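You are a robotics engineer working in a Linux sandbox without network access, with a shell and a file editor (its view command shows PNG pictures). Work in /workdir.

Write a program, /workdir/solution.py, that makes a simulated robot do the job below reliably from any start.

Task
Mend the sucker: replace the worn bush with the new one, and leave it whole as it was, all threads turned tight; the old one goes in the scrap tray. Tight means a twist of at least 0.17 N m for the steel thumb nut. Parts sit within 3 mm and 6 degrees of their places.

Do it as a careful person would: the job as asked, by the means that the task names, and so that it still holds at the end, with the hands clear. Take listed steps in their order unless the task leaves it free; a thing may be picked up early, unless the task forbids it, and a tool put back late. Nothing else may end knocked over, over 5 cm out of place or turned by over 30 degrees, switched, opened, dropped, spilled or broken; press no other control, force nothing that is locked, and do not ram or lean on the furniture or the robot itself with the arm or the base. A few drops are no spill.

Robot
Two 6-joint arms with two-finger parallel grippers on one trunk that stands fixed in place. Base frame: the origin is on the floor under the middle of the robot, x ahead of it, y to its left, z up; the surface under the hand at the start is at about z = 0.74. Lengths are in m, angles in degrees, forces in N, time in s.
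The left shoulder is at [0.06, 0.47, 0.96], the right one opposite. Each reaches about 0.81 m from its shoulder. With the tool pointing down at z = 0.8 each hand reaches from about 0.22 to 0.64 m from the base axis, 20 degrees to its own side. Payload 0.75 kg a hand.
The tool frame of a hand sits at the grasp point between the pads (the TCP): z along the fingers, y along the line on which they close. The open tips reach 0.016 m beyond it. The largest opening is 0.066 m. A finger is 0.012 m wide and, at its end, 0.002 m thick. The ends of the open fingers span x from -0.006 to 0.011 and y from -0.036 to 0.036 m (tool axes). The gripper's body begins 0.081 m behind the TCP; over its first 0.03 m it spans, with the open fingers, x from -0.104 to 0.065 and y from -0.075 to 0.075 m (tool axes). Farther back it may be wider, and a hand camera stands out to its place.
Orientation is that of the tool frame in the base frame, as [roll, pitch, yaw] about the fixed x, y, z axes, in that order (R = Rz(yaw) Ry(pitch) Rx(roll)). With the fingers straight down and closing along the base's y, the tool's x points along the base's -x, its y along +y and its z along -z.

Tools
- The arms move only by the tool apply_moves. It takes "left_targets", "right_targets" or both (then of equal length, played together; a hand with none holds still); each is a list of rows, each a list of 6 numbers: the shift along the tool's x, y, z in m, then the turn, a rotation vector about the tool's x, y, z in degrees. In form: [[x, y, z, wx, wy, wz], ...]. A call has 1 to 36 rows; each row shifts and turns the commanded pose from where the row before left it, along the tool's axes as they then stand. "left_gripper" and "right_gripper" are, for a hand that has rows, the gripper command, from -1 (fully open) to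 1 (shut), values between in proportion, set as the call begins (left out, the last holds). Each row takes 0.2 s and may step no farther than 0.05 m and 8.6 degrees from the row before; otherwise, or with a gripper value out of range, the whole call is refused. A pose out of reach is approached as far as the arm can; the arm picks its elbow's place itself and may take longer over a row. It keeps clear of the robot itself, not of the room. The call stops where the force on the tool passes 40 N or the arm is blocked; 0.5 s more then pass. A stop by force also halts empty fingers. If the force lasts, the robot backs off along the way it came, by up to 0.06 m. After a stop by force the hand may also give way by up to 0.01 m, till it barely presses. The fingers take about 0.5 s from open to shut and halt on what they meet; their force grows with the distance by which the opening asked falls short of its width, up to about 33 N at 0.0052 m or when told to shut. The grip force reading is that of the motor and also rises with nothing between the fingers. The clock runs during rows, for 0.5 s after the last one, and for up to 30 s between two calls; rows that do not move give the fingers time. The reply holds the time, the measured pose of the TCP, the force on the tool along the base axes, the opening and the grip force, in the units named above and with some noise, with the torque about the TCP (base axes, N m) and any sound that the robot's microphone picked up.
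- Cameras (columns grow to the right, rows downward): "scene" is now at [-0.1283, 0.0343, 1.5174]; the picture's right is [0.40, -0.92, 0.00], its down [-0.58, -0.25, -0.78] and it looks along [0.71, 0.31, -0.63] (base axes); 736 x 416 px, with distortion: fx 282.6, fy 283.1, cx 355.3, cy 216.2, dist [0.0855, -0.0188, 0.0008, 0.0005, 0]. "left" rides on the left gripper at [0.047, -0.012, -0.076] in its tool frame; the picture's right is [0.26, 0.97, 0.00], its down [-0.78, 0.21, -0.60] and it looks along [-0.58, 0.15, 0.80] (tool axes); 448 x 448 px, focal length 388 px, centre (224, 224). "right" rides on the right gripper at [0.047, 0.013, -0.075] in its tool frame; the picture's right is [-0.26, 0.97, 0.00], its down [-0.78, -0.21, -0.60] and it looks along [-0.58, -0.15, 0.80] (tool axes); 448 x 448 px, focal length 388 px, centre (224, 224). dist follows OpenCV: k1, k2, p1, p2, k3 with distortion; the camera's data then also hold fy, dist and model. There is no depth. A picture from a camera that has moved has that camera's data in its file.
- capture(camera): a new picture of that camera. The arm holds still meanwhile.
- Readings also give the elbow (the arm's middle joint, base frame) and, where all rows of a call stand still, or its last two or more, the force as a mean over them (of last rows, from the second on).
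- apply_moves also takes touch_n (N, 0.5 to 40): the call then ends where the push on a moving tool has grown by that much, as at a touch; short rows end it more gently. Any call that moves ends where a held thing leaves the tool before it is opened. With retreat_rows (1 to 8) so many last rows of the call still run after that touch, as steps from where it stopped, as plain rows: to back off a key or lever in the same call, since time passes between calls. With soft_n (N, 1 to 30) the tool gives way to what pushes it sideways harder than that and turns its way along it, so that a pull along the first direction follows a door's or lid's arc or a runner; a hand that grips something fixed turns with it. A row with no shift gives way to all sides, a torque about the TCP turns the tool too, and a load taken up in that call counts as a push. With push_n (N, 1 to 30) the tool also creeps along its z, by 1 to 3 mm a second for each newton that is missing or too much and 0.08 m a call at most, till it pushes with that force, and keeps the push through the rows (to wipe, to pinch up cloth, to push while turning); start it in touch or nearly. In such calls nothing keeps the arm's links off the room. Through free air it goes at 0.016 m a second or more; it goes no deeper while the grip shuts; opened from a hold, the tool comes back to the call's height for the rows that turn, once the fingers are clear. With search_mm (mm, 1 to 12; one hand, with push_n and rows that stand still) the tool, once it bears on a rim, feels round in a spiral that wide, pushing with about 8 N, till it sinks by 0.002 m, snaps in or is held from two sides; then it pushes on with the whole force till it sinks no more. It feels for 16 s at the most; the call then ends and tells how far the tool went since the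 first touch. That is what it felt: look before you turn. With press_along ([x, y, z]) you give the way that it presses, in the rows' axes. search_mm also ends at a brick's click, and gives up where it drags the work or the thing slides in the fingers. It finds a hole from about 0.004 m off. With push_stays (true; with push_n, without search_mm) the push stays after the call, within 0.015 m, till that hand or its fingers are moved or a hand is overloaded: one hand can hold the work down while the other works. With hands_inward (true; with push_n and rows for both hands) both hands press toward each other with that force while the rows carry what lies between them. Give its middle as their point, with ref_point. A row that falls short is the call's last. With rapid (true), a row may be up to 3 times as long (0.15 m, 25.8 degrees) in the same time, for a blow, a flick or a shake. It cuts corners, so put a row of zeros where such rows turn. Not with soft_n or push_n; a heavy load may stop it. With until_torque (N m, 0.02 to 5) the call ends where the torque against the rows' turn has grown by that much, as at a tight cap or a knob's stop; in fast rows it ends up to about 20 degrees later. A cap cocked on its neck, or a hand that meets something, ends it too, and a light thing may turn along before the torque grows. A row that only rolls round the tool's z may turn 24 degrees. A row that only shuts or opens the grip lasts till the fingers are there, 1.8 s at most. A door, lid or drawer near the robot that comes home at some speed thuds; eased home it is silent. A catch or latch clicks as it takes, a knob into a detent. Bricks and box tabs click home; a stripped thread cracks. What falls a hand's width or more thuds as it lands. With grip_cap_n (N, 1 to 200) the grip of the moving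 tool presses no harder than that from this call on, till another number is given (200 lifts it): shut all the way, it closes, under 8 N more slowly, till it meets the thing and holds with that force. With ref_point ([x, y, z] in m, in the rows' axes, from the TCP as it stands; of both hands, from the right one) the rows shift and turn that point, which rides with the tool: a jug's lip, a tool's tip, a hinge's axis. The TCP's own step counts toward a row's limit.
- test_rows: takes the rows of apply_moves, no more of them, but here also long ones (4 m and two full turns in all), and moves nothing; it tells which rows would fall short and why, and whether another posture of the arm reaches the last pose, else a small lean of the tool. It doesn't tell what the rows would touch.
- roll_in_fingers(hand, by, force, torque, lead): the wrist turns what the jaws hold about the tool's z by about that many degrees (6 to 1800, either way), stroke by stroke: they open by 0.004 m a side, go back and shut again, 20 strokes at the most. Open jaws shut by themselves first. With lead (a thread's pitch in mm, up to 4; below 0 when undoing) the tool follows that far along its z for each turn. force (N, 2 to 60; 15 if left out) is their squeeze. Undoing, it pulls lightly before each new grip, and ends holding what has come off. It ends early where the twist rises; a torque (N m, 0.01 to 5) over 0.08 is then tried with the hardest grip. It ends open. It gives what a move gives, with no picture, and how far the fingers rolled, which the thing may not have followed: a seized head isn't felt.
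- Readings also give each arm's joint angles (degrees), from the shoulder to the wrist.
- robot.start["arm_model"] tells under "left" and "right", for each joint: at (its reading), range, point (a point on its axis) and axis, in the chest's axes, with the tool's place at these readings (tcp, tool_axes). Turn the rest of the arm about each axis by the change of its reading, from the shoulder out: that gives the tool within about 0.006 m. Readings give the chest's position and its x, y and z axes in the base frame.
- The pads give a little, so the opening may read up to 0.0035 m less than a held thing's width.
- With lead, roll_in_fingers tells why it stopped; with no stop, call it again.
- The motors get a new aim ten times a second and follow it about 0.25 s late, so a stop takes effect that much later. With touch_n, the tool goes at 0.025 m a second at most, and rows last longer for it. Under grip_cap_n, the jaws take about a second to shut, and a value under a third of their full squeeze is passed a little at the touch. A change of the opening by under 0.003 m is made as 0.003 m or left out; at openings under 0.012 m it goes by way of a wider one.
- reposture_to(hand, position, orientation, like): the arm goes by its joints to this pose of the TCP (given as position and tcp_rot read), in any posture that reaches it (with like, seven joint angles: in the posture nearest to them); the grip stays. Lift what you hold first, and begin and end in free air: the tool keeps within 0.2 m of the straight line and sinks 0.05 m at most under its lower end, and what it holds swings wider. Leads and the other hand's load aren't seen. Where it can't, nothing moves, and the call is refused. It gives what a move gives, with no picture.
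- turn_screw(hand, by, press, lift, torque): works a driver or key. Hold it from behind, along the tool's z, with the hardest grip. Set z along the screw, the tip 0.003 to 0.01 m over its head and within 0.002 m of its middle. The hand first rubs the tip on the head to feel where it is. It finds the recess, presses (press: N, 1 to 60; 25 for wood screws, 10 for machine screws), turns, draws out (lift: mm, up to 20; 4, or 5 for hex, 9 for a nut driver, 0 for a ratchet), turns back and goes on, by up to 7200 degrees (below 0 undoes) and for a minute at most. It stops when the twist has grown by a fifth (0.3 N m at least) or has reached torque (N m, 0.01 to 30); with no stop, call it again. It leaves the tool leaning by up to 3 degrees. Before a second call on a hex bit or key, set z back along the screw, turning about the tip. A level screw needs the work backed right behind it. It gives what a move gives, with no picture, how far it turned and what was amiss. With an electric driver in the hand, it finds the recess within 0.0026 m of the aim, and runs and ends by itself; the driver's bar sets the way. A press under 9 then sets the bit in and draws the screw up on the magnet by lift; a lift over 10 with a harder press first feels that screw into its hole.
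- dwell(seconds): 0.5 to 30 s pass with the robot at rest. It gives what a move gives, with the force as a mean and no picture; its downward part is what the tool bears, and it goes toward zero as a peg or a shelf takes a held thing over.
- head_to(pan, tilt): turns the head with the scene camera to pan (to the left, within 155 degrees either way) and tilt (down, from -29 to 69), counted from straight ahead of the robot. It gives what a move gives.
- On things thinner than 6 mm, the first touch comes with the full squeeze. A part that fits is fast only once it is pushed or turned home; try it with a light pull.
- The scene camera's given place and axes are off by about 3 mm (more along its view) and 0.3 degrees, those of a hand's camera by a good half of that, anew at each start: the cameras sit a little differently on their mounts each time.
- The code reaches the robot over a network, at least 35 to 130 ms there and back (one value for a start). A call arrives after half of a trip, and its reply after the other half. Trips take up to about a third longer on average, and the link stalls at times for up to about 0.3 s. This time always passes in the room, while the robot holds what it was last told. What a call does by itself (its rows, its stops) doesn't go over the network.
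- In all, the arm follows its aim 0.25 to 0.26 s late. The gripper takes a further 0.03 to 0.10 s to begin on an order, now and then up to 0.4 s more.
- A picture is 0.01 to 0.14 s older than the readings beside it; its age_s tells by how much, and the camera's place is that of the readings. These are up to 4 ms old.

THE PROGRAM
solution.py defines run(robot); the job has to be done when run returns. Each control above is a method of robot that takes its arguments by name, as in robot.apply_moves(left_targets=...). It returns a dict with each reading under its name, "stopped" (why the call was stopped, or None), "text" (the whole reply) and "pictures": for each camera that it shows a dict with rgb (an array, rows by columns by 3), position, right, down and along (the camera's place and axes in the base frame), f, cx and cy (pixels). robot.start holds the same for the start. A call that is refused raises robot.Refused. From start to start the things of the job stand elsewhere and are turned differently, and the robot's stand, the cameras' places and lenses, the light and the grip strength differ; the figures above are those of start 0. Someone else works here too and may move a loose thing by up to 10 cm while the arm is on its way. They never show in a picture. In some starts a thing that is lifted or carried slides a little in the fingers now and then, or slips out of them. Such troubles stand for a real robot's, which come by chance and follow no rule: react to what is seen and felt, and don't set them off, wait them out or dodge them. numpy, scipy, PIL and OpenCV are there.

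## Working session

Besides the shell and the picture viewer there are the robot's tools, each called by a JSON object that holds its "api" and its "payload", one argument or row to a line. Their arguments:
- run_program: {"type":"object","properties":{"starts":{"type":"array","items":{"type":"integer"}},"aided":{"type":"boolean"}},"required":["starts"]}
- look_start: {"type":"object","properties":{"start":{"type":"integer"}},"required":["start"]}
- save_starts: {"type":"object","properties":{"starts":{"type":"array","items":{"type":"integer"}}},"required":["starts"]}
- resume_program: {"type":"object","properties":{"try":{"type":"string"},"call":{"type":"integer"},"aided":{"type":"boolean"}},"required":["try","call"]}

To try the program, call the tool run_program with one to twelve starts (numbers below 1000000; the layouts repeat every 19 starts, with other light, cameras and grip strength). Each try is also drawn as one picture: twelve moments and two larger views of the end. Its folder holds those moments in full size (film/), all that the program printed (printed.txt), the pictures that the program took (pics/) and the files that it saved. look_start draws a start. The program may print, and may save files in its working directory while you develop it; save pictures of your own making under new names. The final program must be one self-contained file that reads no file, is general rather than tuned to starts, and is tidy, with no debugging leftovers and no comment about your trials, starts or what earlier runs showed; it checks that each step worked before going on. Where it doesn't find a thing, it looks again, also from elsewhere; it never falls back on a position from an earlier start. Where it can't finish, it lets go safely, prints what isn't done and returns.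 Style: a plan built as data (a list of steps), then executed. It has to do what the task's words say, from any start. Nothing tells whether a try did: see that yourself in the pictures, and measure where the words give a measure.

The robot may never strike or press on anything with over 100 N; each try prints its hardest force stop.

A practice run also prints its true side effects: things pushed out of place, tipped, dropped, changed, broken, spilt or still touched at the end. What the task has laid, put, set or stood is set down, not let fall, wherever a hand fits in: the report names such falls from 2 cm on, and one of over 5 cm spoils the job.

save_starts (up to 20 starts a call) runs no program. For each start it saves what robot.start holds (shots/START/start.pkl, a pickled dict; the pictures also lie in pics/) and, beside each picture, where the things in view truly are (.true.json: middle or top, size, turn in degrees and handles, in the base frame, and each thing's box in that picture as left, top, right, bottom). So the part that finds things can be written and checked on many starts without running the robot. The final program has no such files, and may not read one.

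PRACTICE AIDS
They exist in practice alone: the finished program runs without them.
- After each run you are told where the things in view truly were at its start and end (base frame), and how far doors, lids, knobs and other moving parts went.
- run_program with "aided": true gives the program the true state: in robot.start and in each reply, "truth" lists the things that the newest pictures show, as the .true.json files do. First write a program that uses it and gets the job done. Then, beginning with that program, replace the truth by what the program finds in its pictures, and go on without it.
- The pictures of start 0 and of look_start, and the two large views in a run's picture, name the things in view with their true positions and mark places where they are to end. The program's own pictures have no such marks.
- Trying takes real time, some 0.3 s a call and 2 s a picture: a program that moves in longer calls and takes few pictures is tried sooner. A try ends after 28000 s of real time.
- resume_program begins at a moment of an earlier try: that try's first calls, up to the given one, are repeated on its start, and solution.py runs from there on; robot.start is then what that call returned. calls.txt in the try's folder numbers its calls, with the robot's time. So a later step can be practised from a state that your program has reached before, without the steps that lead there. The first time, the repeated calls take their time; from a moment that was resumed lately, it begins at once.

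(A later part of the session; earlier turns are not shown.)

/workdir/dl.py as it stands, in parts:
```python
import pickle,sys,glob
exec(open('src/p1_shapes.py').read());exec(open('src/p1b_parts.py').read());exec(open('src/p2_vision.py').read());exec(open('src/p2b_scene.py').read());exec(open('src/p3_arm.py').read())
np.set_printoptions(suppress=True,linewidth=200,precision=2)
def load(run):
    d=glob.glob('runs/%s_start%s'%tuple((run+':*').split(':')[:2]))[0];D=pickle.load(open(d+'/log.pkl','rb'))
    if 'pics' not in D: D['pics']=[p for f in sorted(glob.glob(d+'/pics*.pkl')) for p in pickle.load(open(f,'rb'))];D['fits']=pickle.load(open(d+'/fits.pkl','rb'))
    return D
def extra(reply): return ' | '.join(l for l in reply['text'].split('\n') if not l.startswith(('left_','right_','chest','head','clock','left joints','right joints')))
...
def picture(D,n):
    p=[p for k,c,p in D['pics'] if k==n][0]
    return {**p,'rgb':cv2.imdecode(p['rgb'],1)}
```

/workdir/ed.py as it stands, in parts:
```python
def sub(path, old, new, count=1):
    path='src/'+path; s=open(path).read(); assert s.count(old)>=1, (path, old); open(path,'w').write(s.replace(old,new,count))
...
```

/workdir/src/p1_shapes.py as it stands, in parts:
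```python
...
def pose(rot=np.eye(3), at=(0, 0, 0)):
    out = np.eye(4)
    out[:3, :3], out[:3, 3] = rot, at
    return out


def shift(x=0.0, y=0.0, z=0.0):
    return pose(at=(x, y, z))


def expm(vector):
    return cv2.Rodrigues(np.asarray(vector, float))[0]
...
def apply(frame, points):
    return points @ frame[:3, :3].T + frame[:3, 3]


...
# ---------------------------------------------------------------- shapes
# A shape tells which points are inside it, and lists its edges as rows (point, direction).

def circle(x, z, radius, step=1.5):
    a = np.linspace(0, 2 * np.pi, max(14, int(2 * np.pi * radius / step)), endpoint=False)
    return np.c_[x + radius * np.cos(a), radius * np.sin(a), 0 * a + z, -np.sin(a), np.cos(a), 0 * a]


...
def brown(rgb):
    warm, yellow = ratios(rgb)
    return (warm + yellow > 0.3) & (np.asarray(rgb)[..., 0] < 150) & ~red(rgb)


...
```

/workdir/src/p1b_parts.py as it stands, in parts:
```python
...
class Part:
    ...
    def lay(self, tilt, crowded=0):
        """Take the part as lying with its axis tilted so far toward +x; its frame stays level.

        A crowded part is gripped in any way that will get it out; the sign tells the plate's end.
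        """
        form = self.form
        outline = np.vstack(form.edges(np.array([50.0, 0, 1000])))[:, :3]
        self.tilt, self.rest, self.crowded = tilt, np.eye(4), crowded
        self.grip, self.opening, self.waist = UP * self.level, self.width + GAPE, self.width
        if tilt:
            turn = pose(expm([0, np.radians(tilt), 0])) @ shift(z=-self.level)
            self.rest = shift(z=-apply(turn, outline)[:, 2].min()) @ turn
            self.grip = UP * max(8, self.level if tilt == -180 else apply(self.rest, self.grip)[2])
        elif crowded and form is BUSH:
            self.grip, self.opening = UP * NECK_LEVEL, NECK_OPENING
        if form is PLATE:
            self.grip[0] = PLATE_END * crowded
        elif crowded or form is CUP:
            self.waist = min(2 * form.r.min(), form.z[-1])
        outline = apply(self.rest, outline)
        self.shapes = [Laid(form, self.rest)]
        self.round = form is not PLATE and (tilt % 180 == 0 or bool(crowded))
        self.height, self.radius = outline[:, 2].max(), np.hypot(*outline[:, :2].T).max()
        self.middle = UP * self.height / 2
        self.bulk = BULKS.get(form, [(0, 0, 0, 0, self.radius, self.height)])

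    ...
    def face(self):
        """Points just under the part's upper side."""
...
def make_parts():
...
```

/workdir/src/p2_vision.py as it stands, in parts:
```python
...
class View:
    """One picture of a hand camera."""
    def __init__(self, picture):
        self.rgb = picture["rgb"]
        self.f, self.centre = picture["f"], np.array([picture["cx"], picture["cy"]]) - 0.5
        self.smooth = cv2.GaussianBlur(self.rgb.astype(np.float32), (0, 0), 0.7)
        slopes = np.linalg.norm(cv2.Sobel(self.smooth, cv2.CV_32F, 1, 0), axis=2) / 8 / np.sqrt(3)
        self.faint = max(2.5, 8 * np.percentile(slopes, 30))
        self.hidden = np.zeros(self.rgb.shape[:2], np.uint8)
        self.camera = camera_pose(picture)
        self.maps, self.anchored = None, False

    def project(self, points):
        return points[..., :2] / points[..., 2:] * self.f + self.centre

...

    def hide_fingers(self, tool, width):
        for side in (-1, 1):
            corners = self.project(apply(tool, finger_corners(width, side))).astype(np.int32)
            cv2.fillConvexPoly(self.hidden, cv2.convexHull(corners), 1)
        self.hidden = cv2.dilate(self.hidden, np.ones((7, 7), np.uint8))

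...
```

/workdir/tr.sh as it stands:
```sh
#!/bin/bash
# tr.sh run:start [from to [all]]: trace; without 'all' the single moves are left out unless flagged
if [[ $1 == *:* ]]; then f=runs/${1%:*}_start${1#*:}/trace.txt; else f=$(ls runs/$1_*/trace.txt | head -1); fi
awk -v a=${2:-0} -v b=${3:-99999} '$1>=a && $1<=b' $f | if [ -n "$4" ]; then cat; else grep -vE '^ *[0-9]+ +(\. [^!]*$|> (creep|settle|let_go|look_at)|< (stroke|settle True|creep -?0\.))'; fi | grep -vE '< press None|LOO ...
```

```bash
cd /workdir && ./tr.sh 048:17 450 900 | grep -vE "sight|stance|scan worn bush False|> search" | head -60 | cut -c1-135
```

```text
450 < see_held worn bush 0.39/208 moved [0.1 0.2 -0.6] [0.3 0.9 -0] foot [0.4 0.6 123.3] tilt 0.9 | true [1 0] foot 122 tilt 3
451 !! DROP worn bush
452 STEP RAISED drop
452 > recover
455 > retrieve worn bush
457 < locate worn bush False 0.22/173 foot [0 0 106] mid [0 0] tilt 0.0 | true [26 -66] foot 0 tilt 90
459 < locate worn bush False 0.19/200 foot [0 0 106] mid [0 0] tilt 0.0 
461 < scan worn bush True REST -90 0.57/269 foot [28.3 -68.7 -2.6] mid [28.4 -68.7] tilt 0.2 | true [26 -66] foot 0 tilt 90
461 ##### scrap worn bush
461 > reach_for worn bush 9
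482 < scan worn bush True REST 90 0.45/260 foot [-34 42.4 -0.5] mid [-34 42.5] tilt 0.0 | true [26 -66] foot 0 tilt 90
496 < scan worn bush True REST -67 0.52/228 foot [-30.1 -66.5 0.2] mid [-30.1 -66.5] tilt 0.1 | true [26 -66] foot 0 tilt 90
498 < scan worn bush True REST 90 0.96/91 foot [-64.6 52.7 -1.2] mid [-64.7 52.7] tilt 0.1 | true [26 -66] foot 0 tilt 90
526 < scan worn bush True REST -90 0.52/272 foot [-40.8 263.5 2.1] mid [-41 263.5] tilt 0.8 
542 < scan worn bush True REST 90 0.46/278 foot [81.1 65.1 -0.4] mid [80.9 65.1] tilt 0.5 | true [26 -66] foot 0 tilt 90
567 < scan worn bush True REST 132 0.47/278 foot [-15.3 -1.1 48.9] mid [-15.4 -1.1] tilt 0.2 | true [26 -66] foot 0 tilt 90
602 < scan worn bush True REST -90 0.86/82 foot [37.1 40.4 0.6] mid [37.2 40.4] tilt 0.2 | true [26 -66] foot 0 tilt 90
616 < scan worn bush True 0.39/285 foot [68.4 72.4 -2] mid [68.4 72.4] tilt 0.1 | true [26 -66] foot 0 tilt 90
616 < reach_for RAISED Trouble the fingers could not be put round the worn bush
616 STEP RAISED the fingers could not be put round the worn bush
616 > recover
619 ##### scrap worn bush
619 > reach_for worn bush 9
623 < scan worn bush True REST -90 0.54/269 foot [28.3 -68.8 -2.4] mid [28.3 -68.8] tilt 0.1 | true [26 -66] foot 0 tilt 90
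648 < scan worn bush True REST -180 0.47/290 foot [53 -6.4 50.1] mid [53.1 -6.3] tilt 0.4 | true [26 -66] foot 0 tilt 90
651 < scan worn bush True REST 132 0.43/219 foot [-142 151.5 1.3] mid [-142 151.5] tilt 0.0 
686 < scan worn bush True REST -90 0.82/92 foot [37.2 40.9 0.4] mid [37.2 40.9] tilt 0.2 | true [26 -66] foot 0 tilt 90
715 < scan worn bush True REST -90 0.93/78 foot [-66.8 -9.9 6.2] mid [-66.8 -9.9] tilt 0.1 | true [26 -66] foot 0 tilt 90
719 < scan worn bush True REST 90 0.42/191 foot [40.7 -19 50.7] mid [40.5 -18.6] tilt 1.4 
733 < scan worn bush True REST -67 0.65/98 foot [-30.8 -66.6 0.3] mid [-30.8 -66.7] tilt 0.1 | true [26 -66] foot 0 tilt 90
735 < scan worn bush True REST 90 0.96/93 foot [-67.2 53.2 -0.6] mid [-67.2 53.2] tilt 0.1 | true [26 -66] foot 0 tilt 90
735 < reach_for RAISED Trouble the fingers could not be put round the worn bush
735 STEP RAISED the fingers could not be put round the worn bush
735 > recover
738 ##### scrap worn bush
738 > reach_for worn bush 9
742 < scan worn bush True REST -90 0.56/269 foot [28.3 -68.7 -2.6] mid [28.4 -68.7] tilt 0.1 | true [26 -66] foot 0 tilt 90
756 < scan worn bush True REST -67 0.68/102 foot [-29.3 -66.7 0.2] mid [-29.3 -66.8] tilt 0.0 | true [26 -66] foot 0 tilt 90
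766 < scan worn bush True REST 90 0.62/196 foot [64 -3.3 5.3] mid [64 -3.4] tilt 0.2 | true [26 -66] foot 0 tilt 90
768 < scan worn bush True REST 67 0.71/88 foot [71.8 -57.8 -0.6] mid [71.7 -57.8] tilt 0.2 | true [26 -66] foot 0 tilt 90
796 < scan worn bush True REST -90 0.51/274 foot [-42.1 262.5 2.3] mid [-42.2 262.6] tilt 0.2 
812 < scan worn bush True REST -90 0.47/278 foot [77.2 69.6 1.4] mid [77.3 69.5] tilt 0.4 | true [26 -66] foot 0 tilt 90
849 < scan worn bush True REST -90 0.95/79 foot [23.7 39 -1.1] mid [23.7 39] tilt 0.1 | true [26 -66] foot 0 tilt 90
869 < scan worn bush True REST -132 0.43/273 foot [15 -74.2 -0.7] mid [14.7 -74.4] tilt 1.1 | true [26 -66] foot 0 tilt 90
869 < reach_for RAISED Trouble the fingers could not be put round the worn bush
869 STEP RAISED the fingers could not be put round the worn bush
869 > recover
872 ##### scrap worn bush
872 > reach_for worn bush 9
874 < scan worn bush True REST -90 0.45/268 foot [28.6 -69.1 -1.9] mid [28.6 -69.1] tilt 0.1 | true [26 -66] foot 0 tilt 90
876 < scan worn bush True REST -90 0.40/261 foot [28.4 -68.6 -1.3] mid [28.3 -68.6] tilt 0.1 | true [26 -66] foot 0 tilt 90
878 < locate worn bush True REST -90 0.39/250 foot [28.5 -68.4 -1.1] mid [28.5 -68.4] tilt 0.1 | true [26 -66] foot 0 tilt 90
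882 < creep -1.68
887 < see_held worn bush 0.13/120 MISSED moved [0 0 0] [0 0 0] foot [26.3 -70.3 16.4] tilt 0.4 | true [31 -61] foot -7 tilt 87
887 > park
887 < free_spot @[-115.6 -179 0]
887 > set_down @[-115.6 -179 0]
889 < see_held worn bush 0.13/117 MISSED moved [0 0 0] [0 0 0] foot [-112.7 -176.2 15.7] tilt 0.7 | true [-108 -166] foot -7 tilt 88
891 < creep 19.52
891 < set_down RAISED Trouble something is in the way of the worn bush
```

```bash
cd /workdir && cat rf.py; cat > mont.py <<'E'
# mont.py RUN:START:n ... -> v/a.png
from dl import *
import sys
cache={};ims=[]
for a in sys.argv[1:]:
    r,s,n=a.split(':');k=r+':'+s
    if k not in cache: cache[k]=load(k)
    p=picture(cache[k],int(n));im=p['rgb'][:,:,::-1].copy();im=cv2.resize(im,(448*im.shape[1]//im.shape[0],448))
    cv2.putText(im,a,(4,16),0,0.55,(0,255,0),2);ims.append(im)
while len(ims)%3 and len(ims)>3: ims.append(ims[0]*0)
rows=[np.hstack(ims[k:k+3]) for k in range(0,len(ims),3)]
cv2.imwrite('v/a.png',np.vstack(rows))
E
python3 mont.py 048:17:461 048:17:463 048:17:878 048:16:496 048:16:498 048:16:516
```

```text
from dl import *
def G(l): return [(globals()[n] if isinstance(n,str) and isinstance(globals()[n],list) else [globals()[n]] if isinstance(n,str) else [Laid(globals()[n[0]],n[1])],p) for n,p in l]
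def refit(D,f,**k):
    v=View(picture(D,f['n']));v.hidden=np.unpackbits(f['hidden']).reshape(448,448);v.camera=f['camera']
    a=dict(prior=f['prior'],spread=f['spread'],about=f['about'],others=G(f['others']),reach=f['reach'],swing=f['swing']);a.update(k)
    return v,v.fit(G(f['group']),**a)
def tile(v,f,r,S=2,half=None):
    im=cv2.resize(v.rgb[...,::-1].copy(),None,fx=S,fy=S,interpolation=cv2.INTER_CUBIC)
    E=v.edges(G(f['group']),r.frame,G(f['others']))
    if len(E):
        P,uv,n=v.across(E,r.frame);off,st=v.steps_across(uv,n,2);w=(st*np.exp(-.5*(off/.7)**2)).max(1)
        for (x,y),k in zip(uv,w): cv2.circle(im,(int((x+.5)*S),int((y+.5)*S)),1,(0,255,0) if k>.4 else (0,0,255),-1)
        if half:
            c=np.clip(uv.mean(0),half,448-half).astype(int)*S;im=im[c[1]-half*S:c[1]+half*S,c[0]-half*S:c[0]+half*S]
    elif half: im=im[:2*half*S,:2*half*S]
    im=im.copy();cv2.putText(im,f"{f['n']} {r.score:.2f}/{r.count}",(3,14),0,.5,(0,255,255));return im
def sheet(ims,cols,out='v/a.png'):
    while len(ims)%cols: ims.append(0*ims[0])
    cv2.imwrite(out,np.vstack([np.hstack(ims[i:i+cols]) for i in range(0,len(ims),cols)]))
def best(D,n,name):
    return max([f for f in D['fits'] if f['n']==n and name in (f["group"][0][0],f["group"][0][0][0])],key=lambda f:f['score']*np.sqrt(f['count']))
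if __name__=='__main__':
    D=load(sys.argv[1]);ims=[]
    for a in sys.argv[3:]:
        n,name=a.split(':');f=best(D,int(n),name);v,r=refit(D,f);h=int(sys.argv[2]);ims.append(tile(v,f,r,3 if 0<h<80 else 2 if h else 1,h))
    sheet(ims,min(len(ims),4 if 0<h<90 else 3))
```

View /workdir/v/a.png

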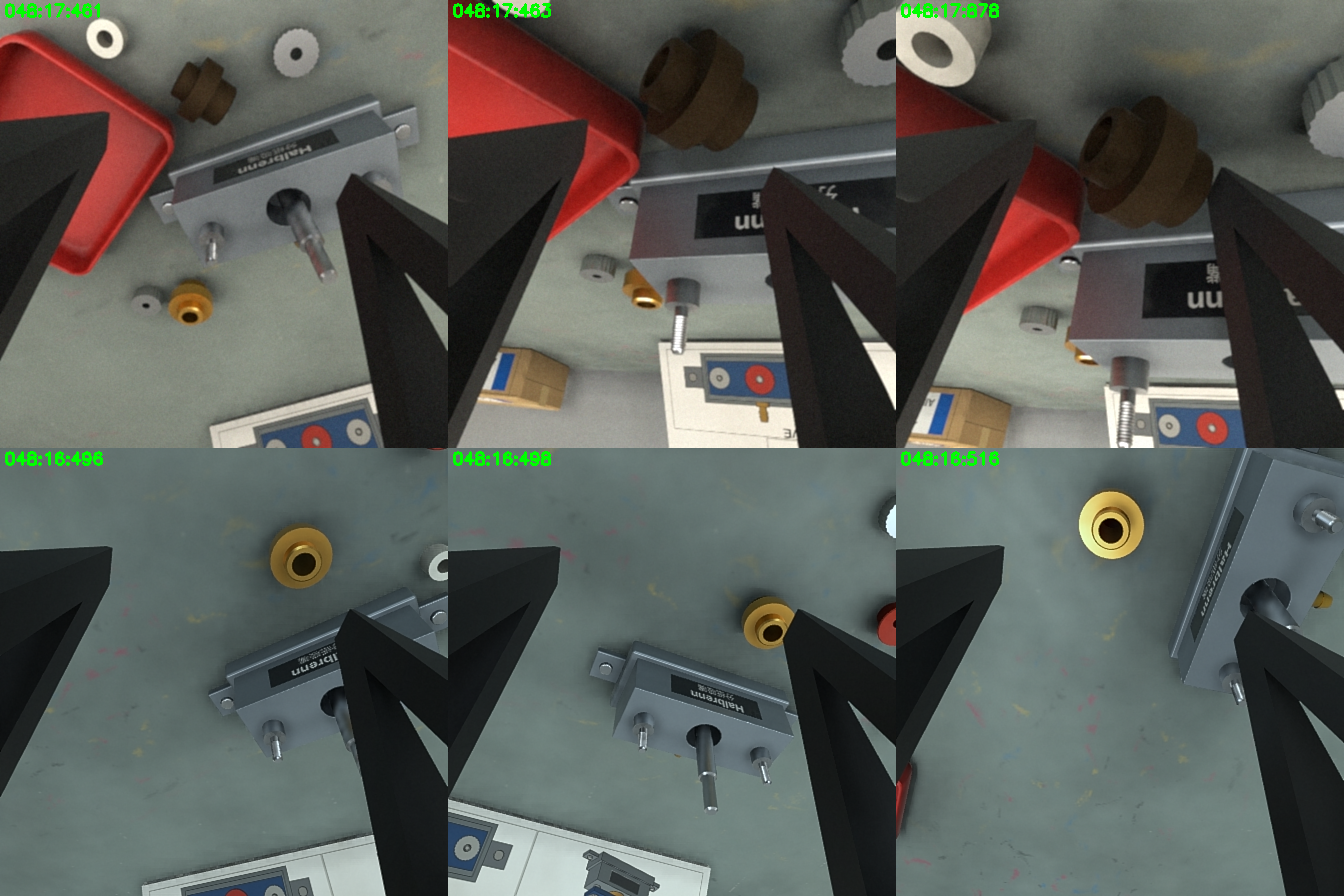

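```bash
cd /workdir && python3 -c "
from dl import *
ims=[]
for s in range(0,19):
    st=pickle.load(open(f'shots/{s}/start.pkl','rb'));im=st['pictures']['scene']['rgb'][40:330,180:620].copy()
    m=brown(cv2.GaussianBlur(im,(0,0),.7))
    im[m]=(255,0,255)
    im=cv2.resize(im,None,fx=.7,fy=.7,interpolation=cv2.INTER_AREA)[...,::-1].copy();cv2.putText(im,str(s),(3,14),0,.5,(0,255,255));ims.append(im)
ims.append(0*im)
cv2.imwrite('v/a.png',np.vstack([np.hstack(ims[k:k+5]) for k in range(0,20,5)]))
"
```

```text
(no output)
```

View /workdir/v/a.png

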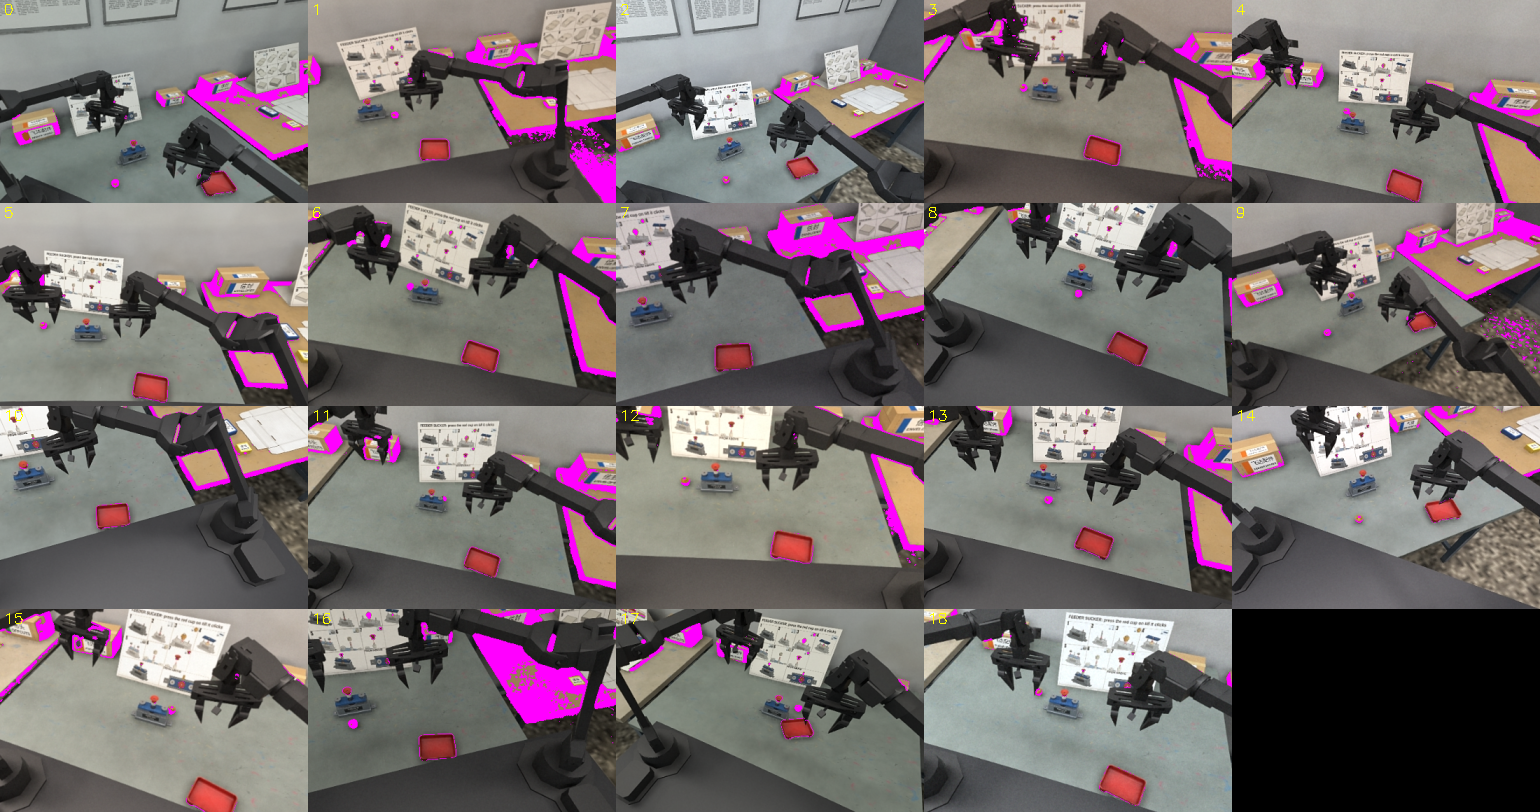

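```bash
cd /workdir && ./tr.sh 048:17 876 891 all | cut -c1-140; python3 mont.py 048:17:887 048:17:889 048:16:847; ./tr.sh 048:16 700 880 | grep -E "scan.*True|RAISED|#####|locate" | cut -c1-140 | head -30
```

```text
876 < sight 0.64/377 corr [-0.1 0.1 -0.1] [0 0.2 -0]
876 < scan worn bush True REST -90 0.40/261 foot [28.4 -68.6 -1.3] mid [28.3 -68.6] tilt 0.1 | true [26 -66] foot 0 tilt 90
877 pads [28.6 -69.4 21.4] hd -31 lag [-0.1 -0.9 -0.3 0.2 0.1 -0.1] eff -7.8 w 49.0 g 0 F [2 -1 5] Tz 0.04 tw 0.04 
878 < sight 0.64/291 corr [0.2 -0.3 0.1] [0 0.1 -0]
878 < locate worn bush True REST -90 0.39/250 foot [28.5 -68.4 -1.1] mid [28.5 -68.4] tilt 0.1 | true [26 -66] foot 0 tilt 90
878 > creep @[27.2 -70.5 27.8] force=3 near=1
880 pads [26.9 -69.4 20.5] hd -30 lag [-0.1 -0.9 -0.4 0.3 0.2 -0] eff -7.9 w 49.0 g 0 F [1 -1 1] Tz 0.05 tw 0.06 
881 pads [24.8 -70.5 17.2] hd -31 lag [-0.1 -1 -0.3 -0.2 0.3 0.2] eff -9.2 w 49.0 g 0 F [2 -1 4] Tz 0.07 tw 0.04 
882 pads [26.1 -70.4 14.2] hd -31 lag [-0.2 -1 -0.2 0.1 0.3 -0.2] eff -8.5 w 49.0 g 0 F [0 0 4] Tz 0.05 tw 0.03 
882 < creep -1.68
882 > settle @[27.2 -70.5 27.8]
883 pads [27.8 -69.2 15] hd -31 lag [-0.1 -1 -0.1 -0.4 0.4 0.6] eff -8.6 w 49.0 g 0 F [0 1 4] Tz 0.08 tw 0.07 
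884 pads [28.9 -68.7 15.1] hd -31 lag [-0.1 -1 0 -0.2 -0.3 0.1] eff -8.7 w 29.9 g 33 F [-4 4 4] Tz -0.08 tw -0.06 
886 foot [26.6 -70.2 16.5] hd -31 lag [0 0.7 0.1 0.1 -0.1 -0.1] eff 6.6 w 9.4 g 33 F [4 -2 -3] Tz -0.03 tw -0.01 
887 < see_held worn bush 0.13/120 MISSED moved [0 0 0] [0 0 0] foot [26.3 -70.3 16.4] tilt 0.4 | true [31 -61] foot -7 tilt 87
887 < sight 0.62/173 corr [-0.1 0.3 -0.1] [0 0 0]
887 > park
887 < free_spot @[-115.6 -179 0]
887 > set_down @[-115.6 -179 0]
887 < stance (-31.00,21)
888 foot [-112.5 -175.7 15.8] hd -31 lag [0 -1.5 -0.6 2.7 0.4 -3.1] eff -18.9 w 9.4 g 33 F [-4 2 18] Tz -0.08 tw -0.08 
889 < see_held worn bush 0.13/117 MISSED moved [0 0 0] [0 0 0] foot [-112.7 -176.2 15.7] tilt 0.7 | true [-108 -166] foot -7 tilt 88
889 < sight 0.61/320 corr [-0.4 0.2 -0.1] [0.1 0 0]
889 > creep @[-114.1 -178.5 24.1] [7.86 0 27.08] force=3 stride=4
890 foot [-110.8 -172 15.4] hd -30 lag [0.2 -1.4 -0.4 -3.2 0.4 3.5] eff -18.1 w 9.4 g 33 F [-6 3 17] Tz 0.11 tw 0.08 
891 foot [-110.5 -170.4 15.5] hd -31 lag [0.2 -1 0 -4.1 0.5 4.5] eff -12.4 w 9.4 g 33 F [-7 4 8] Tz 0.1 tw 0.07 
891 < creep 19.52
891 < set_down RAISED Trouble something is in the way of the worn bush
891 < park RAISED Trouble something is in the way of the worn bush
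891 STEP RAISED something is in the way of the worn bush
891 > give_up
708 < locate worn bush True 0.66/241 foot [117.2 -186 -0.1] mid [117.3 -186.1] tilt 0.4 | true [117 -186] foot 0 tilt 0
710 < locate worn bush True 0.63/233 foot [117.4 -186.3 -0.1] mid [117.5 -186.3] tilt 0.3 | true [117 -186] foot 0 tilt 0
734 < locate worn bush True 0.71/237 foot [280.7 -272 4.2] mid [280.8 -272.1] tilt 0.6 | true [280 -273] foot 4 tilt 0
735 ##### press_piston
737 < locate piston True 0.73/206 foot [0 -0.1 16.4] mid [0.4 0.4] tilt 0.8 | true [1 0] foot 17 tilt 1
737 ##### put_on new bush
739 < locate new bush False 0.20/251 foot [-15.1 -96.1 0] mid [-15.1 -96.1] tilt 0.0 | true [-11 -83] foot 0 tilt 0
751 < scan new bush True REST 67 0.70/201 foot [-58.9 -165.7 -0.1] mid [-59.1 -165.9] tilt 0.9 | true [-11 -83] foot 0 tilt 0
767 < scan new bush True REST -132 0.78/158 foot [-16.7 -98.6 0.4] mid [-16.7 -98.7] tilt 0.4 | true [-11 -83] foot 0 tilt 0
785 < scan new bush True REST -90 0.31/244 foot [65.5 -11.5 -0.1] mid [65.4 -11.5] tilt 0.4 | true [-11 -83] foot 0 tilt 0
788 < scan new bush True REST -90 0.36/219 foot [50.6 9.8 50.2] mid [50.6 9.8] tilt 0.0 | true [-11 -83] foot 0 tilt 0
791 < scan new bush True REST -132 0.64/86 foot [42.5 31.3 -0.1] mid [42.4 31.1] tilt 0.8 | true [-11 -83] foot 0 tilt 0
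810 < scan new bush True REST -90 0.34/254 foot [65.8 -12.6 -0.3] mid [65.5 -12.5] tilt 1.0 | true [-11 -83] foot 0 tilt 0
817 < scan new bush True REST 132 0.71/75 foot [-168.8 -52.9 0.3] mid [-168.7 -52.8] tilt 0.3 | true [-11 -83] foot 0 tilt 0
847 < scan new bush True REST 90 0.40/265 foot [73.4 0.5 6.2] mid [73.4 0.5] tilt 0.2 | true [-11 -83] foot 0 tilt 0
847 < reach_for RAISED Trouble the fingers could not be put round the new bush
847 < carry_to_pin RAISED Trouble the fingers could not be put round the new bush
847 STEP RAISED the fingers could not be put round the new bush
850 ##### put_on new bush
855 < scan new bush True 0.76/254 foot [-10.5 -81.9 -1.5] mid [-10.5 -82] tilt 0.3 | true [-11 -83] foot 0 tilt 0
858 < scan new bush True 0.72/244 foot [-10.9 -82.8 -0.1] mid [-10.9 -82.8] tilt 0.2 | true [-11 -83] foot 0 tilt 0
860 < locate new bush True 0.65/249 foot [-10.7 -82.5 -0.2] mid [-10.7 -82.6] tilt 0.6 | true [-11 -83] foot 0 tilt 0
868 < locate piston True 0.72/148 foot [0 -0.1 16.3] mid [0.4 0.4] tilt 0.7 | true [1 0] foot 16 tilt 1
871 < locate piston True 0.77/139 foot [0.3 -0.2 16.5] mid [0.5 0.3] tilt 0.7 | true [1 0] foot 16 tilt 1
877 < locate piston True 0.71/97 foot [0.1 -0.1 16.4] mid [0.2 -0.2] tilt 0.1 | true [1 0] foot 16 tilt 0
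```

View /workdir/v/a.png

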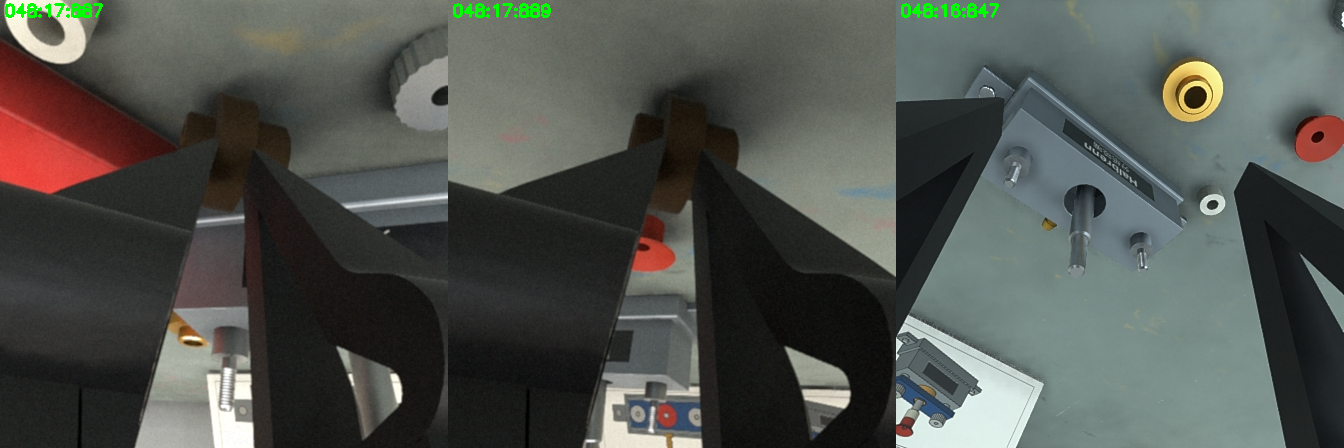

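```bash
cd /workdir && cp -r src src_ctx8 && cat ed.py && python3 - <<'E'
from ed import *
sub('src/p1_shapes.py','''        return out


class Block:''','''        return out

    def pieces(self):
        rims = [circle(self.x, z, r, 3)[:, :3] for r, z in zip(self.r, self.z)]
        return [np.vstack(pair) for pair in zip(rims, rims[1:])]


class Block:''')
sub('src/p1_shapes.py','''        return out


class Laid:''','''        return out

    def pieces(self):
        return [np.array(list(itertools.product(*zip(self.low, self.high))))]


class Laid:''')
sub('src/p1_shapes.py','''# A shape tells which points are inside it, and lists its edges as rows (point, direction).''','''# A shape tells which points are inside it, and lists its edges as rows (point, direction).
# Its pieces are the corners of convex bodies that make up its silhouette.''')
sub(P,'''        self.shapes = [Laid(form, self.rest)]
''','''        self.shapes, self.pieces = [Laid(form, self.rest)], [apply(self.rest, piece) for piece in form.pieces()]
''')
sub(V,'''        self.maps, self.anchored = None, False
''','''        self.maps, self.masks, self.anchored = None, {}, False
''')
sub(V,'''    def hide_fingers(self''','''    def mask(self, colour):
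        """The patches of a colour, with their holes filled."""
        if colour not in self.masks:
            mask = cv2.morphologyEx(colour(self.smooth).astype(np.uint8), cv2.MORPH_OPEN, np.ones((3, 3), np.uint8))
            holes = cv2.findContours(mask, cv2.RETR_LIST, cv2.CHAIN_APPROX_SIMPLE)[0]
            for hole in holes:
                if cv2.contourArea(hole) < 2000:
                    cv2.fillPoly(mask, [hole], 1)
            self.masks[colour] = (mask > self.hidden).astype(np.float32)
        return self.masks[colour]

    def cover(self, part, frame, reach=0):
        """How well a part's silhouette matches a patch of its colour (0 to 1), and at what shift in the picture."""
        if frame[2, 3] < part.radius + 30:
            return 0.0, np.zeros(2)
        outlines = [self.project(apply(frame, piece)) for piece in part.pieces]
        low, high = np.vstack(outlines).min(0).astype(int) - 8, np.vstack(outlines).max(0).astype(int) + 8
        shape = np.zeros((high - low)[::-1], np.float32)
        for outline in outlines:
            cv2.fillConvexPoly(shape, cv2.convexHull((16 * (outline - low)).astype(np.int32)), 1, shift=4)
        rim = cv2.dilate(shape, np.ones((15, 15), np.uint8)) - shape
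        seen, patch = (cv2.warpAffine(image, np.c_[np.eye(2), reach - low], tuple((high - low + 2 * reach).tolist()))
                       for image in (1 - self.hidden.astype(np.float32), self.mask(part.colour)))
        hit, area, spill = (cv2.matchTemplate(*pair, cv2.TM_CCORR) for pair in ((patch, shape), (seen, shape), (patch, rim)))
        share = hit / (np.maximum(area, 0.7 * shape.sum()) + spill)
        row, column = np.unravel_index(share.argmax(), share.shape)
        return float(share.max()), np.array([column, row]) - reach

    def hide_fingers(self''')
E
cat > t25.py <<'E'
# cover of true fits
from rf import *
import re,collections
parts=make_parts();out=collections.defaultdict(list)
for run in sys.argv[1:]:
    D=load(run);r,s=run.split(':')
    for l in open(f'runs/{r}_start{s}/trace.txt'):
        m=re.match(r' *(\d+) +< (locate|scan) (cup|worn bush|new bush|plate) True +(REST (-?\d+))? *([\d.]+)/(\d+) foot \[(.*?)\] mid \[(.*?)\].*true \[(.*?)\] foot (-?\d+)',l)
        if not m: continue
        n=int(m[1]);foot=np.array(m[8].split(),float);mid=np.array(m[9].split(),float);tr=np.array(m[10].split(),float)
        if foot[2]>10 or np.hypot(*(mid-tr))>7: continue
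        p=parts[m[3]];p.lay(int(m[5] or 0))
        c=[f for f in D['fits'] if f['n']==n and len(f['group'])==1 and not isinstance(f['group'][0][0],str) and globals()[f['group'][0][0][0]] is p.form and np.allclose(f['group'][0][0][1],p.rest,atol=1e-3)]
        if not c: continue
        f=max(c,key=lambda f:f['score']*np.sqrt(f['count']))
        v=View(picture(D,n));v.hidden=np.unpackbits(f['hidden']).reshape(448,448)
        x,y=np.round(v.project(apply(f['frame'],p.face()))).astype(int).clip(0,447).T
        out[p.name].append((round(v.cover(p,f['frame'])[0],2),f'{run}:{n}',p.tilt,np.median(v.smooth[y,x],0).round().astype(int).tolist(),int(np.median(v.smooth[...,1][v.hidden==0]))))
for k,l in out.items():
    l.sort();print(k,len(l),np.percentile([x[0] for x in l],[10,50,90]),'R',np.percentile([x[3][0] for x in l],[0,10,50,90,100]),'rel',np.percentile([x[3][0]/x[4] for x in l],[0,50,100]))
    for x in l[:4]: print('   ',x)
E
python3 t25.py 047:{1,2,4,5,6,8,9,12,13,14,16,18} 048:{0,3,7,10,11,15,16,17,18}
```

```text
def sub(path, old, new, count=1):
    path='src/'+path; s=open(path).read(); assert s.count(old)>=1, (path, old); open(path,'w').write(s.replace(old,new,count))
def cut(path, first, last, new):
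    path='src/'+path; s=open(path).read(); a=s.index(first); b=s.index(last,a+1) if last else len(s); open(path,'w').write(s[:a]+new+s[b:])
A,E4,H,J,P,V,S='p3_arm.py','p4_eyes.py','p5_hands.py','p6_job.py','p1b_parts.py','p2_vision.py','p2b_scene.py'Traceback (most recent call last):
  File "<stdin>", line 2, in <module>
  File "/workdir/ed.py", line 2, in sub
    path='src/'+path; s=open(path).read(); assert s.count(old)>=1, (path, old); open(path,'w').write(s.replace(old,new,count))
                        ~~~~^^^^^^
FileNotFoundError: [Errno 2] No such file or directory: 'src/src/p1_shapes.py'
Traceback (most recent call last):
  File "/workdir/t25.py", line 18, in <module>
    out[p.name].append((round(v.cover(p,f['frame'])[0],2),f'{run}:{n}',p.tilt,np.median(v.smooth[y,x],0).round().astype(int).tolist(),int(np.median(v.smooth[...,1][v.hidden==0]))))
                              ^^^^^^^
AttributeError: 'View' object has no attribute 'cover'
```

```bash
cd /workdir && printf "\nB='p1_shapes.py'\n" >> ed.py && python3 - <<'E'
from ed import *
sub(B,'''        return out


class Block:''','''        return out

    def pieces(self):
        rims = [circle(self.x, z, r, 3)[:, :3] for r, z in zip(self.r, self.z)]
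        return [np.vstack(pair) for pair in zip(rims, rims[1:])]


class Block:''')
sub(B,'''        return out


class Laid:''','''        return out

    def pieces(self):
        return [np.array(list(itertools.product(*zip(self.low, self.high))))]


class Laid:''')
sub(B,'''# A shape tells which points are inside it, and lists its edges as rows (point, direction).''','''# A shape tells which points are inside it, and lists its edges as rows (point, direction).
# Its pieces are the corners of convex bodies that make up its silhouette.''')
sub(P,'''        self.shapes = [Laid(form, self.rest)]
''','''        self.shapes, self.pieces = [Laid(form, self.rest)], [apply(self.rest, piece) for piece in form.pieces()]
''')
sub(V,'''        self.maps, self.anchored = None, False
''','''        self.maps, self.masks, self.anchored = None, {}, False
''')
sub(V,'''    def hide_fingers(self''','''    def mask(self, colour):
        """The patches of a colour, with their holes filled."""
        if colour not in self.masks:
            mask = cv2.morphologyEx(colour(self.smooth).astype(np.uint8), cv2.MORPH_OPEN, np.ones((3, 3), np.uint8))
            holes = cv2.findContours(mask, cv2.RETR_LIST, cv2.CHAIN_APPROX_SIMPLE)[0]
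            for hole in holes:
                if cv2.contourArea(hole) < 2000:
                    cv2.fillPoly(mask, [hole], 1)
            self.masks[colour] = (mask > self.hidden).astype(np.float32)
        return self.masks[colour]

    def cover(self, part, frame, reach=0):
        """How well a part's silhouette matches a patch of its colour (0 to 1), and at what shift in the picture."""
        if frame[2, 3] < part.radius + 30:
            return 0.0, np.zeros(2)
        outlines = [self.project(apply(frame, piece)) for piece in part.pieces]
        low, high = np.vstack(outlines).min(0).astype(int) - 8, np.vstack(outlines).max(0).astype(int) + 8
        shape = np.zeros((high - low)[::-1], np.float32)
        for outline in outlines:
            cv2.fillConvexPoly(shape, cv2.convexHull((16 * (outline - low)).astype(np.int32)), 1, shift=4)
        rim = cv2.dilate(shape, np.ones((15, 15), np.uint8)) - shape
        seen, patch = (cv2.warpAffine(image, np.c_[np.eye(2), reach - low], tuple((high - low + 2 * reach).tolist()))
                       for image in (1 - self.hidden.astype(np.float32), self.mask(part.colour)))
        hit, area, spill = (cv2.matchTemplate(*pair, cv2.TM_CCORR) for pair in ((patch, shape), (seen, shape), (patch, rim)))
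        share = hit / (np.maximum(area, 0.7 * shape.sum()) + spill)
        row, column = np.unravel_index(share.argmax(), share.shape)
        return float(share.max()), np.array([column, row]) - reach

    def hide_fingers(self''')
E
python3 t25.py 047:{1,2,4,5,6,8,9,12,13,14,16,18} 048:{0,3,7,10,11,15,16,17,18}
```

```text
cup 70 [0.9  0.97 0.98] R [ 89.  101.  132.5 175.4 255. ] rel [0.64 1.23 1.51]
    (0.0, '048:0:1150', -180, [89, 96, 102], 139)
    (0.0, '048:0:968', -180, [100, 109, 117], 142)
    (0.55, '048:0:1034', -180, [180, 73, 62], 131)
    (0.57, '048:0:36', -180, [194, 79, 67], 140)
plate 83 [0.66 0.78 0.96] R [32.  40.4 52.  64.6 91. ] rel [0.36 0.44 0.61]
    (0.52, '047:16:731', 0, [36, 68, 106], 101)
    (0.52, '048:16:911', 0, [36, 67, 101], 99)
    (0.55, '048:16:461', 0, [32, 60, 92], 88)
    (0.59, '047:16:595', 0, [39, 74, 114], 108)
worn bush 65 [0.77 0.89 0.97] R [23.  35.  45.  64.2 83. ] rel [0.25 0.47 1.13]
    (0.67, '048:16:645', 90, [44, 38, 27], 122)
    (0.74, '048:7:468', 0, [57, 36, 24], 75)
    (0.76, '047:13:502', 0, [52, 37, 26], 60)
    (0.76, '047:1:412', 0, [41, 30, 21], 64)
new bush 74 [0.86 0.95 0.96] R [104.  114.  144.5 181.8 255. ] rel [0.72 1.28 2.12]
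    (0.43, '048:7:17', 0, [188, 130, 68], 141)
    (0.49, '048:10:559', 0, [145, 110, 48], 134)
    (0.58, '048:11:557', 0, [255, 237, 151], 120)
    (0.61, '048:7:474', 0, [139, 93, 45], 106)
```

```bash
cd /workdir && python3 - <<'E'
from ed import *
sub(P,'(np.asarray(rgb)[..., 0] < 150)','(np.asarray(rgb)[..., 0] < 105)')
E
cat > mk.py <<'E'
from dl import *
ims=[];cache={}
for a in sys.argv[1:]:
    r,s,n,c=a.split(':');k=r+':'+s
    if k not in cache: cache[k]=load(k)
    v=View(picture(cache[k],int(n)));im=v.rgb[:,:,::-1].copy()
    cv2.drawContours(im,cv2.findContours(v.mask(globals()[c]).astype(np.uint8),cv2.RETR_LIST,cv2.CHAIN_APPROX_NONE)[0],-1,(255,0,255))
    cv2.putText(im,a,(4,16),0,0.55,(0,255,0),2);ims.append(im[:300,40:400])
while len(ims)%4: ims.append(ims[0]*0)
cv2.imwrite('v/a.png',np.vstack([np.hstack(ims[k:k+4]) for k in range(0,len(ims),4)]))
E
python3 mk.py 048:7:17:brass 048:10:559:brass 048:11:557:brass 048:7:474:brass 048:16:645:brown 048:7:468:brown 047:1:412:brown 048:17:463:brown
```

```text
Traceback (most recent call last):
  File "<stdin>", line 2, in <module>
  File "/workdir/ed.py", line 2, in sub
    path='src/'+path; s=open(path).read(); assert s.count(old)>=1, (path, old); open(path,'w').write(s.replace(old,new,count))
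                                                  ^^^^^^^^^^^^^^^
AssertionError: ('src/p1b_parts.py', '(np.asarray(rgb)[..., 0] < 150)')
```

View /workdir/v/a.png

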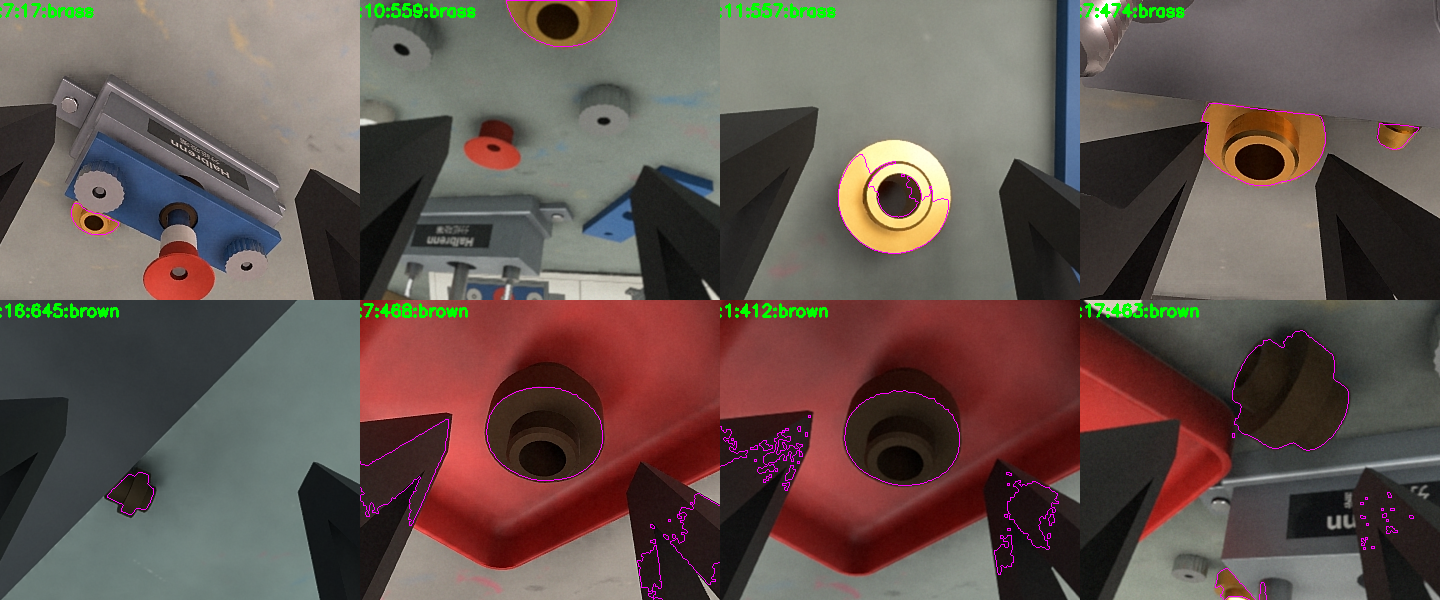

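```bash
cd /workdir && ./tr.sh 048:18 885 1000 | grep -vE "sight|False" | cut -c1-135 | head -60; python3 -c "
from dl import *
for run,a,b in (('048:18',943,946),('048:13',593,596)):
  D=load(run)
  for n,name,kw,r in D['log']:
    if a<=n<=b: print(n,name,len(kw.get('left_targets',[])),r.get('left_joint angles'),r.get('left_position'),r.get('left_ft_force'),extra(r)[:150])
"
```

```text
885 ! apply_moves HEARD thud None None None clock 1275.6
885 foot [-112 -185.2 93.7] hd -33 lag [-0.1 -0.5 -0.7 0 0.2 -0.2] eff -6.3 w 32.8 g 0 F [2 -2 6] Tz -0.03 tw 0.01 !HEARD thud 
885 < set_down RAISED Slip drop
885 < park RAISED Slip drop
885 < carry_to_pin RAISED Slip drop
885 STEP RAISED drop
885 > recover
888 > retrieve ring
888 > search ring
890 < scan ring True REST -90 0.53/99 foot [55.9 -29.8 -1] mid [55.9 -29.8] tilt 0.5 | true [-58 -90] foot -4 tilt 90
890 ##### put_on ring
890 > carry_to_pin ring
890 < stance (-33.02,6)
890 > reach_for ring 6
892 > search ring 
892 < scan ring True REST -90 0.72/97 foot [26 129.4 0.4] mid [26 129.4] tilt 0.1 
896 > search ring 
896 < scan ring True REST -90 0.48/114 foot [95 199.6 -1.7] mid [95 199.6] tilt 0.1 
898 > search ring 
901 < scan ring True REST -90 0.53/107 foot [-79 -8.6 7] mid [-79 -8.6] tilt 0.1 | true [-58 -90] foot -4 tilt 90
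903 < scan ring True REST -90 0.56/107 foot [-78.3 -6.7 3.1] mid [-78.3 -7] tilt 1.4 
905 < locate ring True REST -90 0.51/106 foot [-79.3 -7.6 2] mid [-79.3 -7.7] tilt 0.4 
916 < see_held ring 0.24/60 MISSED moved [0 0 -0] [0 0 0] foot [-80.8 -4.2 3.5] tilt 1.3 
916 > park
916 < free_spot @[-112.7 -186.9 0]
916 > set_down @[-112.7 -186.9 0]
916 < stance (-33.02,3)
918 < see_held ring 0.04/67 MISSED moved [0 0 -0] [0 0 0] foot [-114.1 -186.4 10.2] tilt 0.2 | true [-58 -90] foot -4 tilt 90
926 > search ring 
928 < scan ring True REST -90 0.53/107 foot [-79.5 -6.6 6.8] mid [-79.4 -6.6] tilt 0.2 | true [-58 -90] foot -4 tilt 90
928 > reach_for ring 6
930 < scan ring True REST -90 0.57/107 foot [-78.1 -7.1 3.7] mid [-78.1 -7.2] tilt 0.8 
932 < locate ring True REST -90 0.51/106 foot [-77.9 -7.5 0.9] mid [-77.9 -7.6] tilt 0.5 
944 < see_held ring 0.21/72 MISSED moved [0 0 0] [0 0 0] foot [-78.3 -6.1 1.5] tilt 1.0 
944 > park
944 < free_spot @[-112.7 -186.9 0]
944 > set_down @[-112.7 -186.9 0]
944 < stance (-33.02,0)
946 < set_down RAISED Trouble the left hand was stopped on its way
946 < park RAISED Trouble the left hand was stopped on its way
946 < carry_to_pin RAISED Trouble the left hand was stopped on its way
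946 STEP RAISED the left hand was stopped on its way
946 > recover
948 ##### put_on ring
948 > carry_to_pin ring
948 < stance (-33.02,6)
949 < see_held ring 0.35/82 MISSED moved [0 0 0] [0 0 0] foot [-77.5 -4.9 134.6] tilt 1.9 | true [-58 -90] foot -4 tilt 90
949 > park
949 < free_spot @[-112.7 -186.9 0]
949 > set_down @[-112.7 -186.9 0]
949 < stance (-33.02,0)
951 < see_held ring 0.15/91 MISSED moved [0 0 0] [0 0 0] foot [-111.5 -186.9 8.7] tilt 0.1 | true [-58 -90] foot -4 tilt 90
960 > search ring 
962 < scan ring True 0.59/89 foot [68.6 -19.7 1.2] mid [68.6 -19.7] tilt 0.1 | true [-58 -90] foot -4 tilt 90
962 > reach_for ring 6
964 > search ring 
964 < scan ring True REST -90 0.98/65 foot [35.5 50.5 0.7] mid [35.5 50.5] tilt 0.0 
967 > search ring 
967 < scan ring True REST -90 0.44/118 foot [58.2 194.2 -2.3] mid [58.2 194.2] tilt 0.1 
969 > search ring 
943 apply_moves 4 [25.7, 49.6, 0.0, 69.7, -2.2, 61.9, -61.0] [0.5353, 0.2489, 0.7621] [1.5, 0.6, -34.9] stops so far: 2, the hardest at 48 N
944 capture 0 None None None taken
945 apply_moves 32 [25.4, 48.8, 0.0, 69.6, -1.8, 63.0, -60.8] [0.5359, 0.2503, 0.7706] [-1.4, 0.7, 2.2] stops so far: 3, the hardest at 56 N | stopped in row 2 (left hand): the force on the tool passed its limit at 56 N (the readings are from after the s
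946 reposture_to 0 [25.5, 49.0, 0.0, 69.6, -2.0, 62.6, -60.9] [0.5362, 0.2492, 0.769] [13.8, -6.2, -3.4] stops so far: 3, the hardest at 56 N
593 apply_moves 11 [20.4, 53.4, 0.0, 62.6, 43.4, 54.8, -92.6] [0.5812, 0.1568, 0.8023] [3.5, -0.8, 5.1] stops so far: 2, the hardest at 40 N
594 capture 0 None None None taken
595 apply_moves 27 [20.3, 53.3, 0.0, 61.5, 41.0, 56.8, -89.3] [0.5794, 0.1606, 0.8048] [12.0, -3.8, -1.4] stops so far: 3, the hardest at 54 N | stopped in row 4 (left hand): the force on the tool passed its limit at 54 N (the readings are from after the s
596 reposture_to 0 [20.3, 53.3, 0.0, 61.6, 41.1, 56.7, -89.4] [0.5797, 0.1604, 0.8046] [11.8, -4.8, -1.9] stops so far: 3, the hardest at 54 N
```

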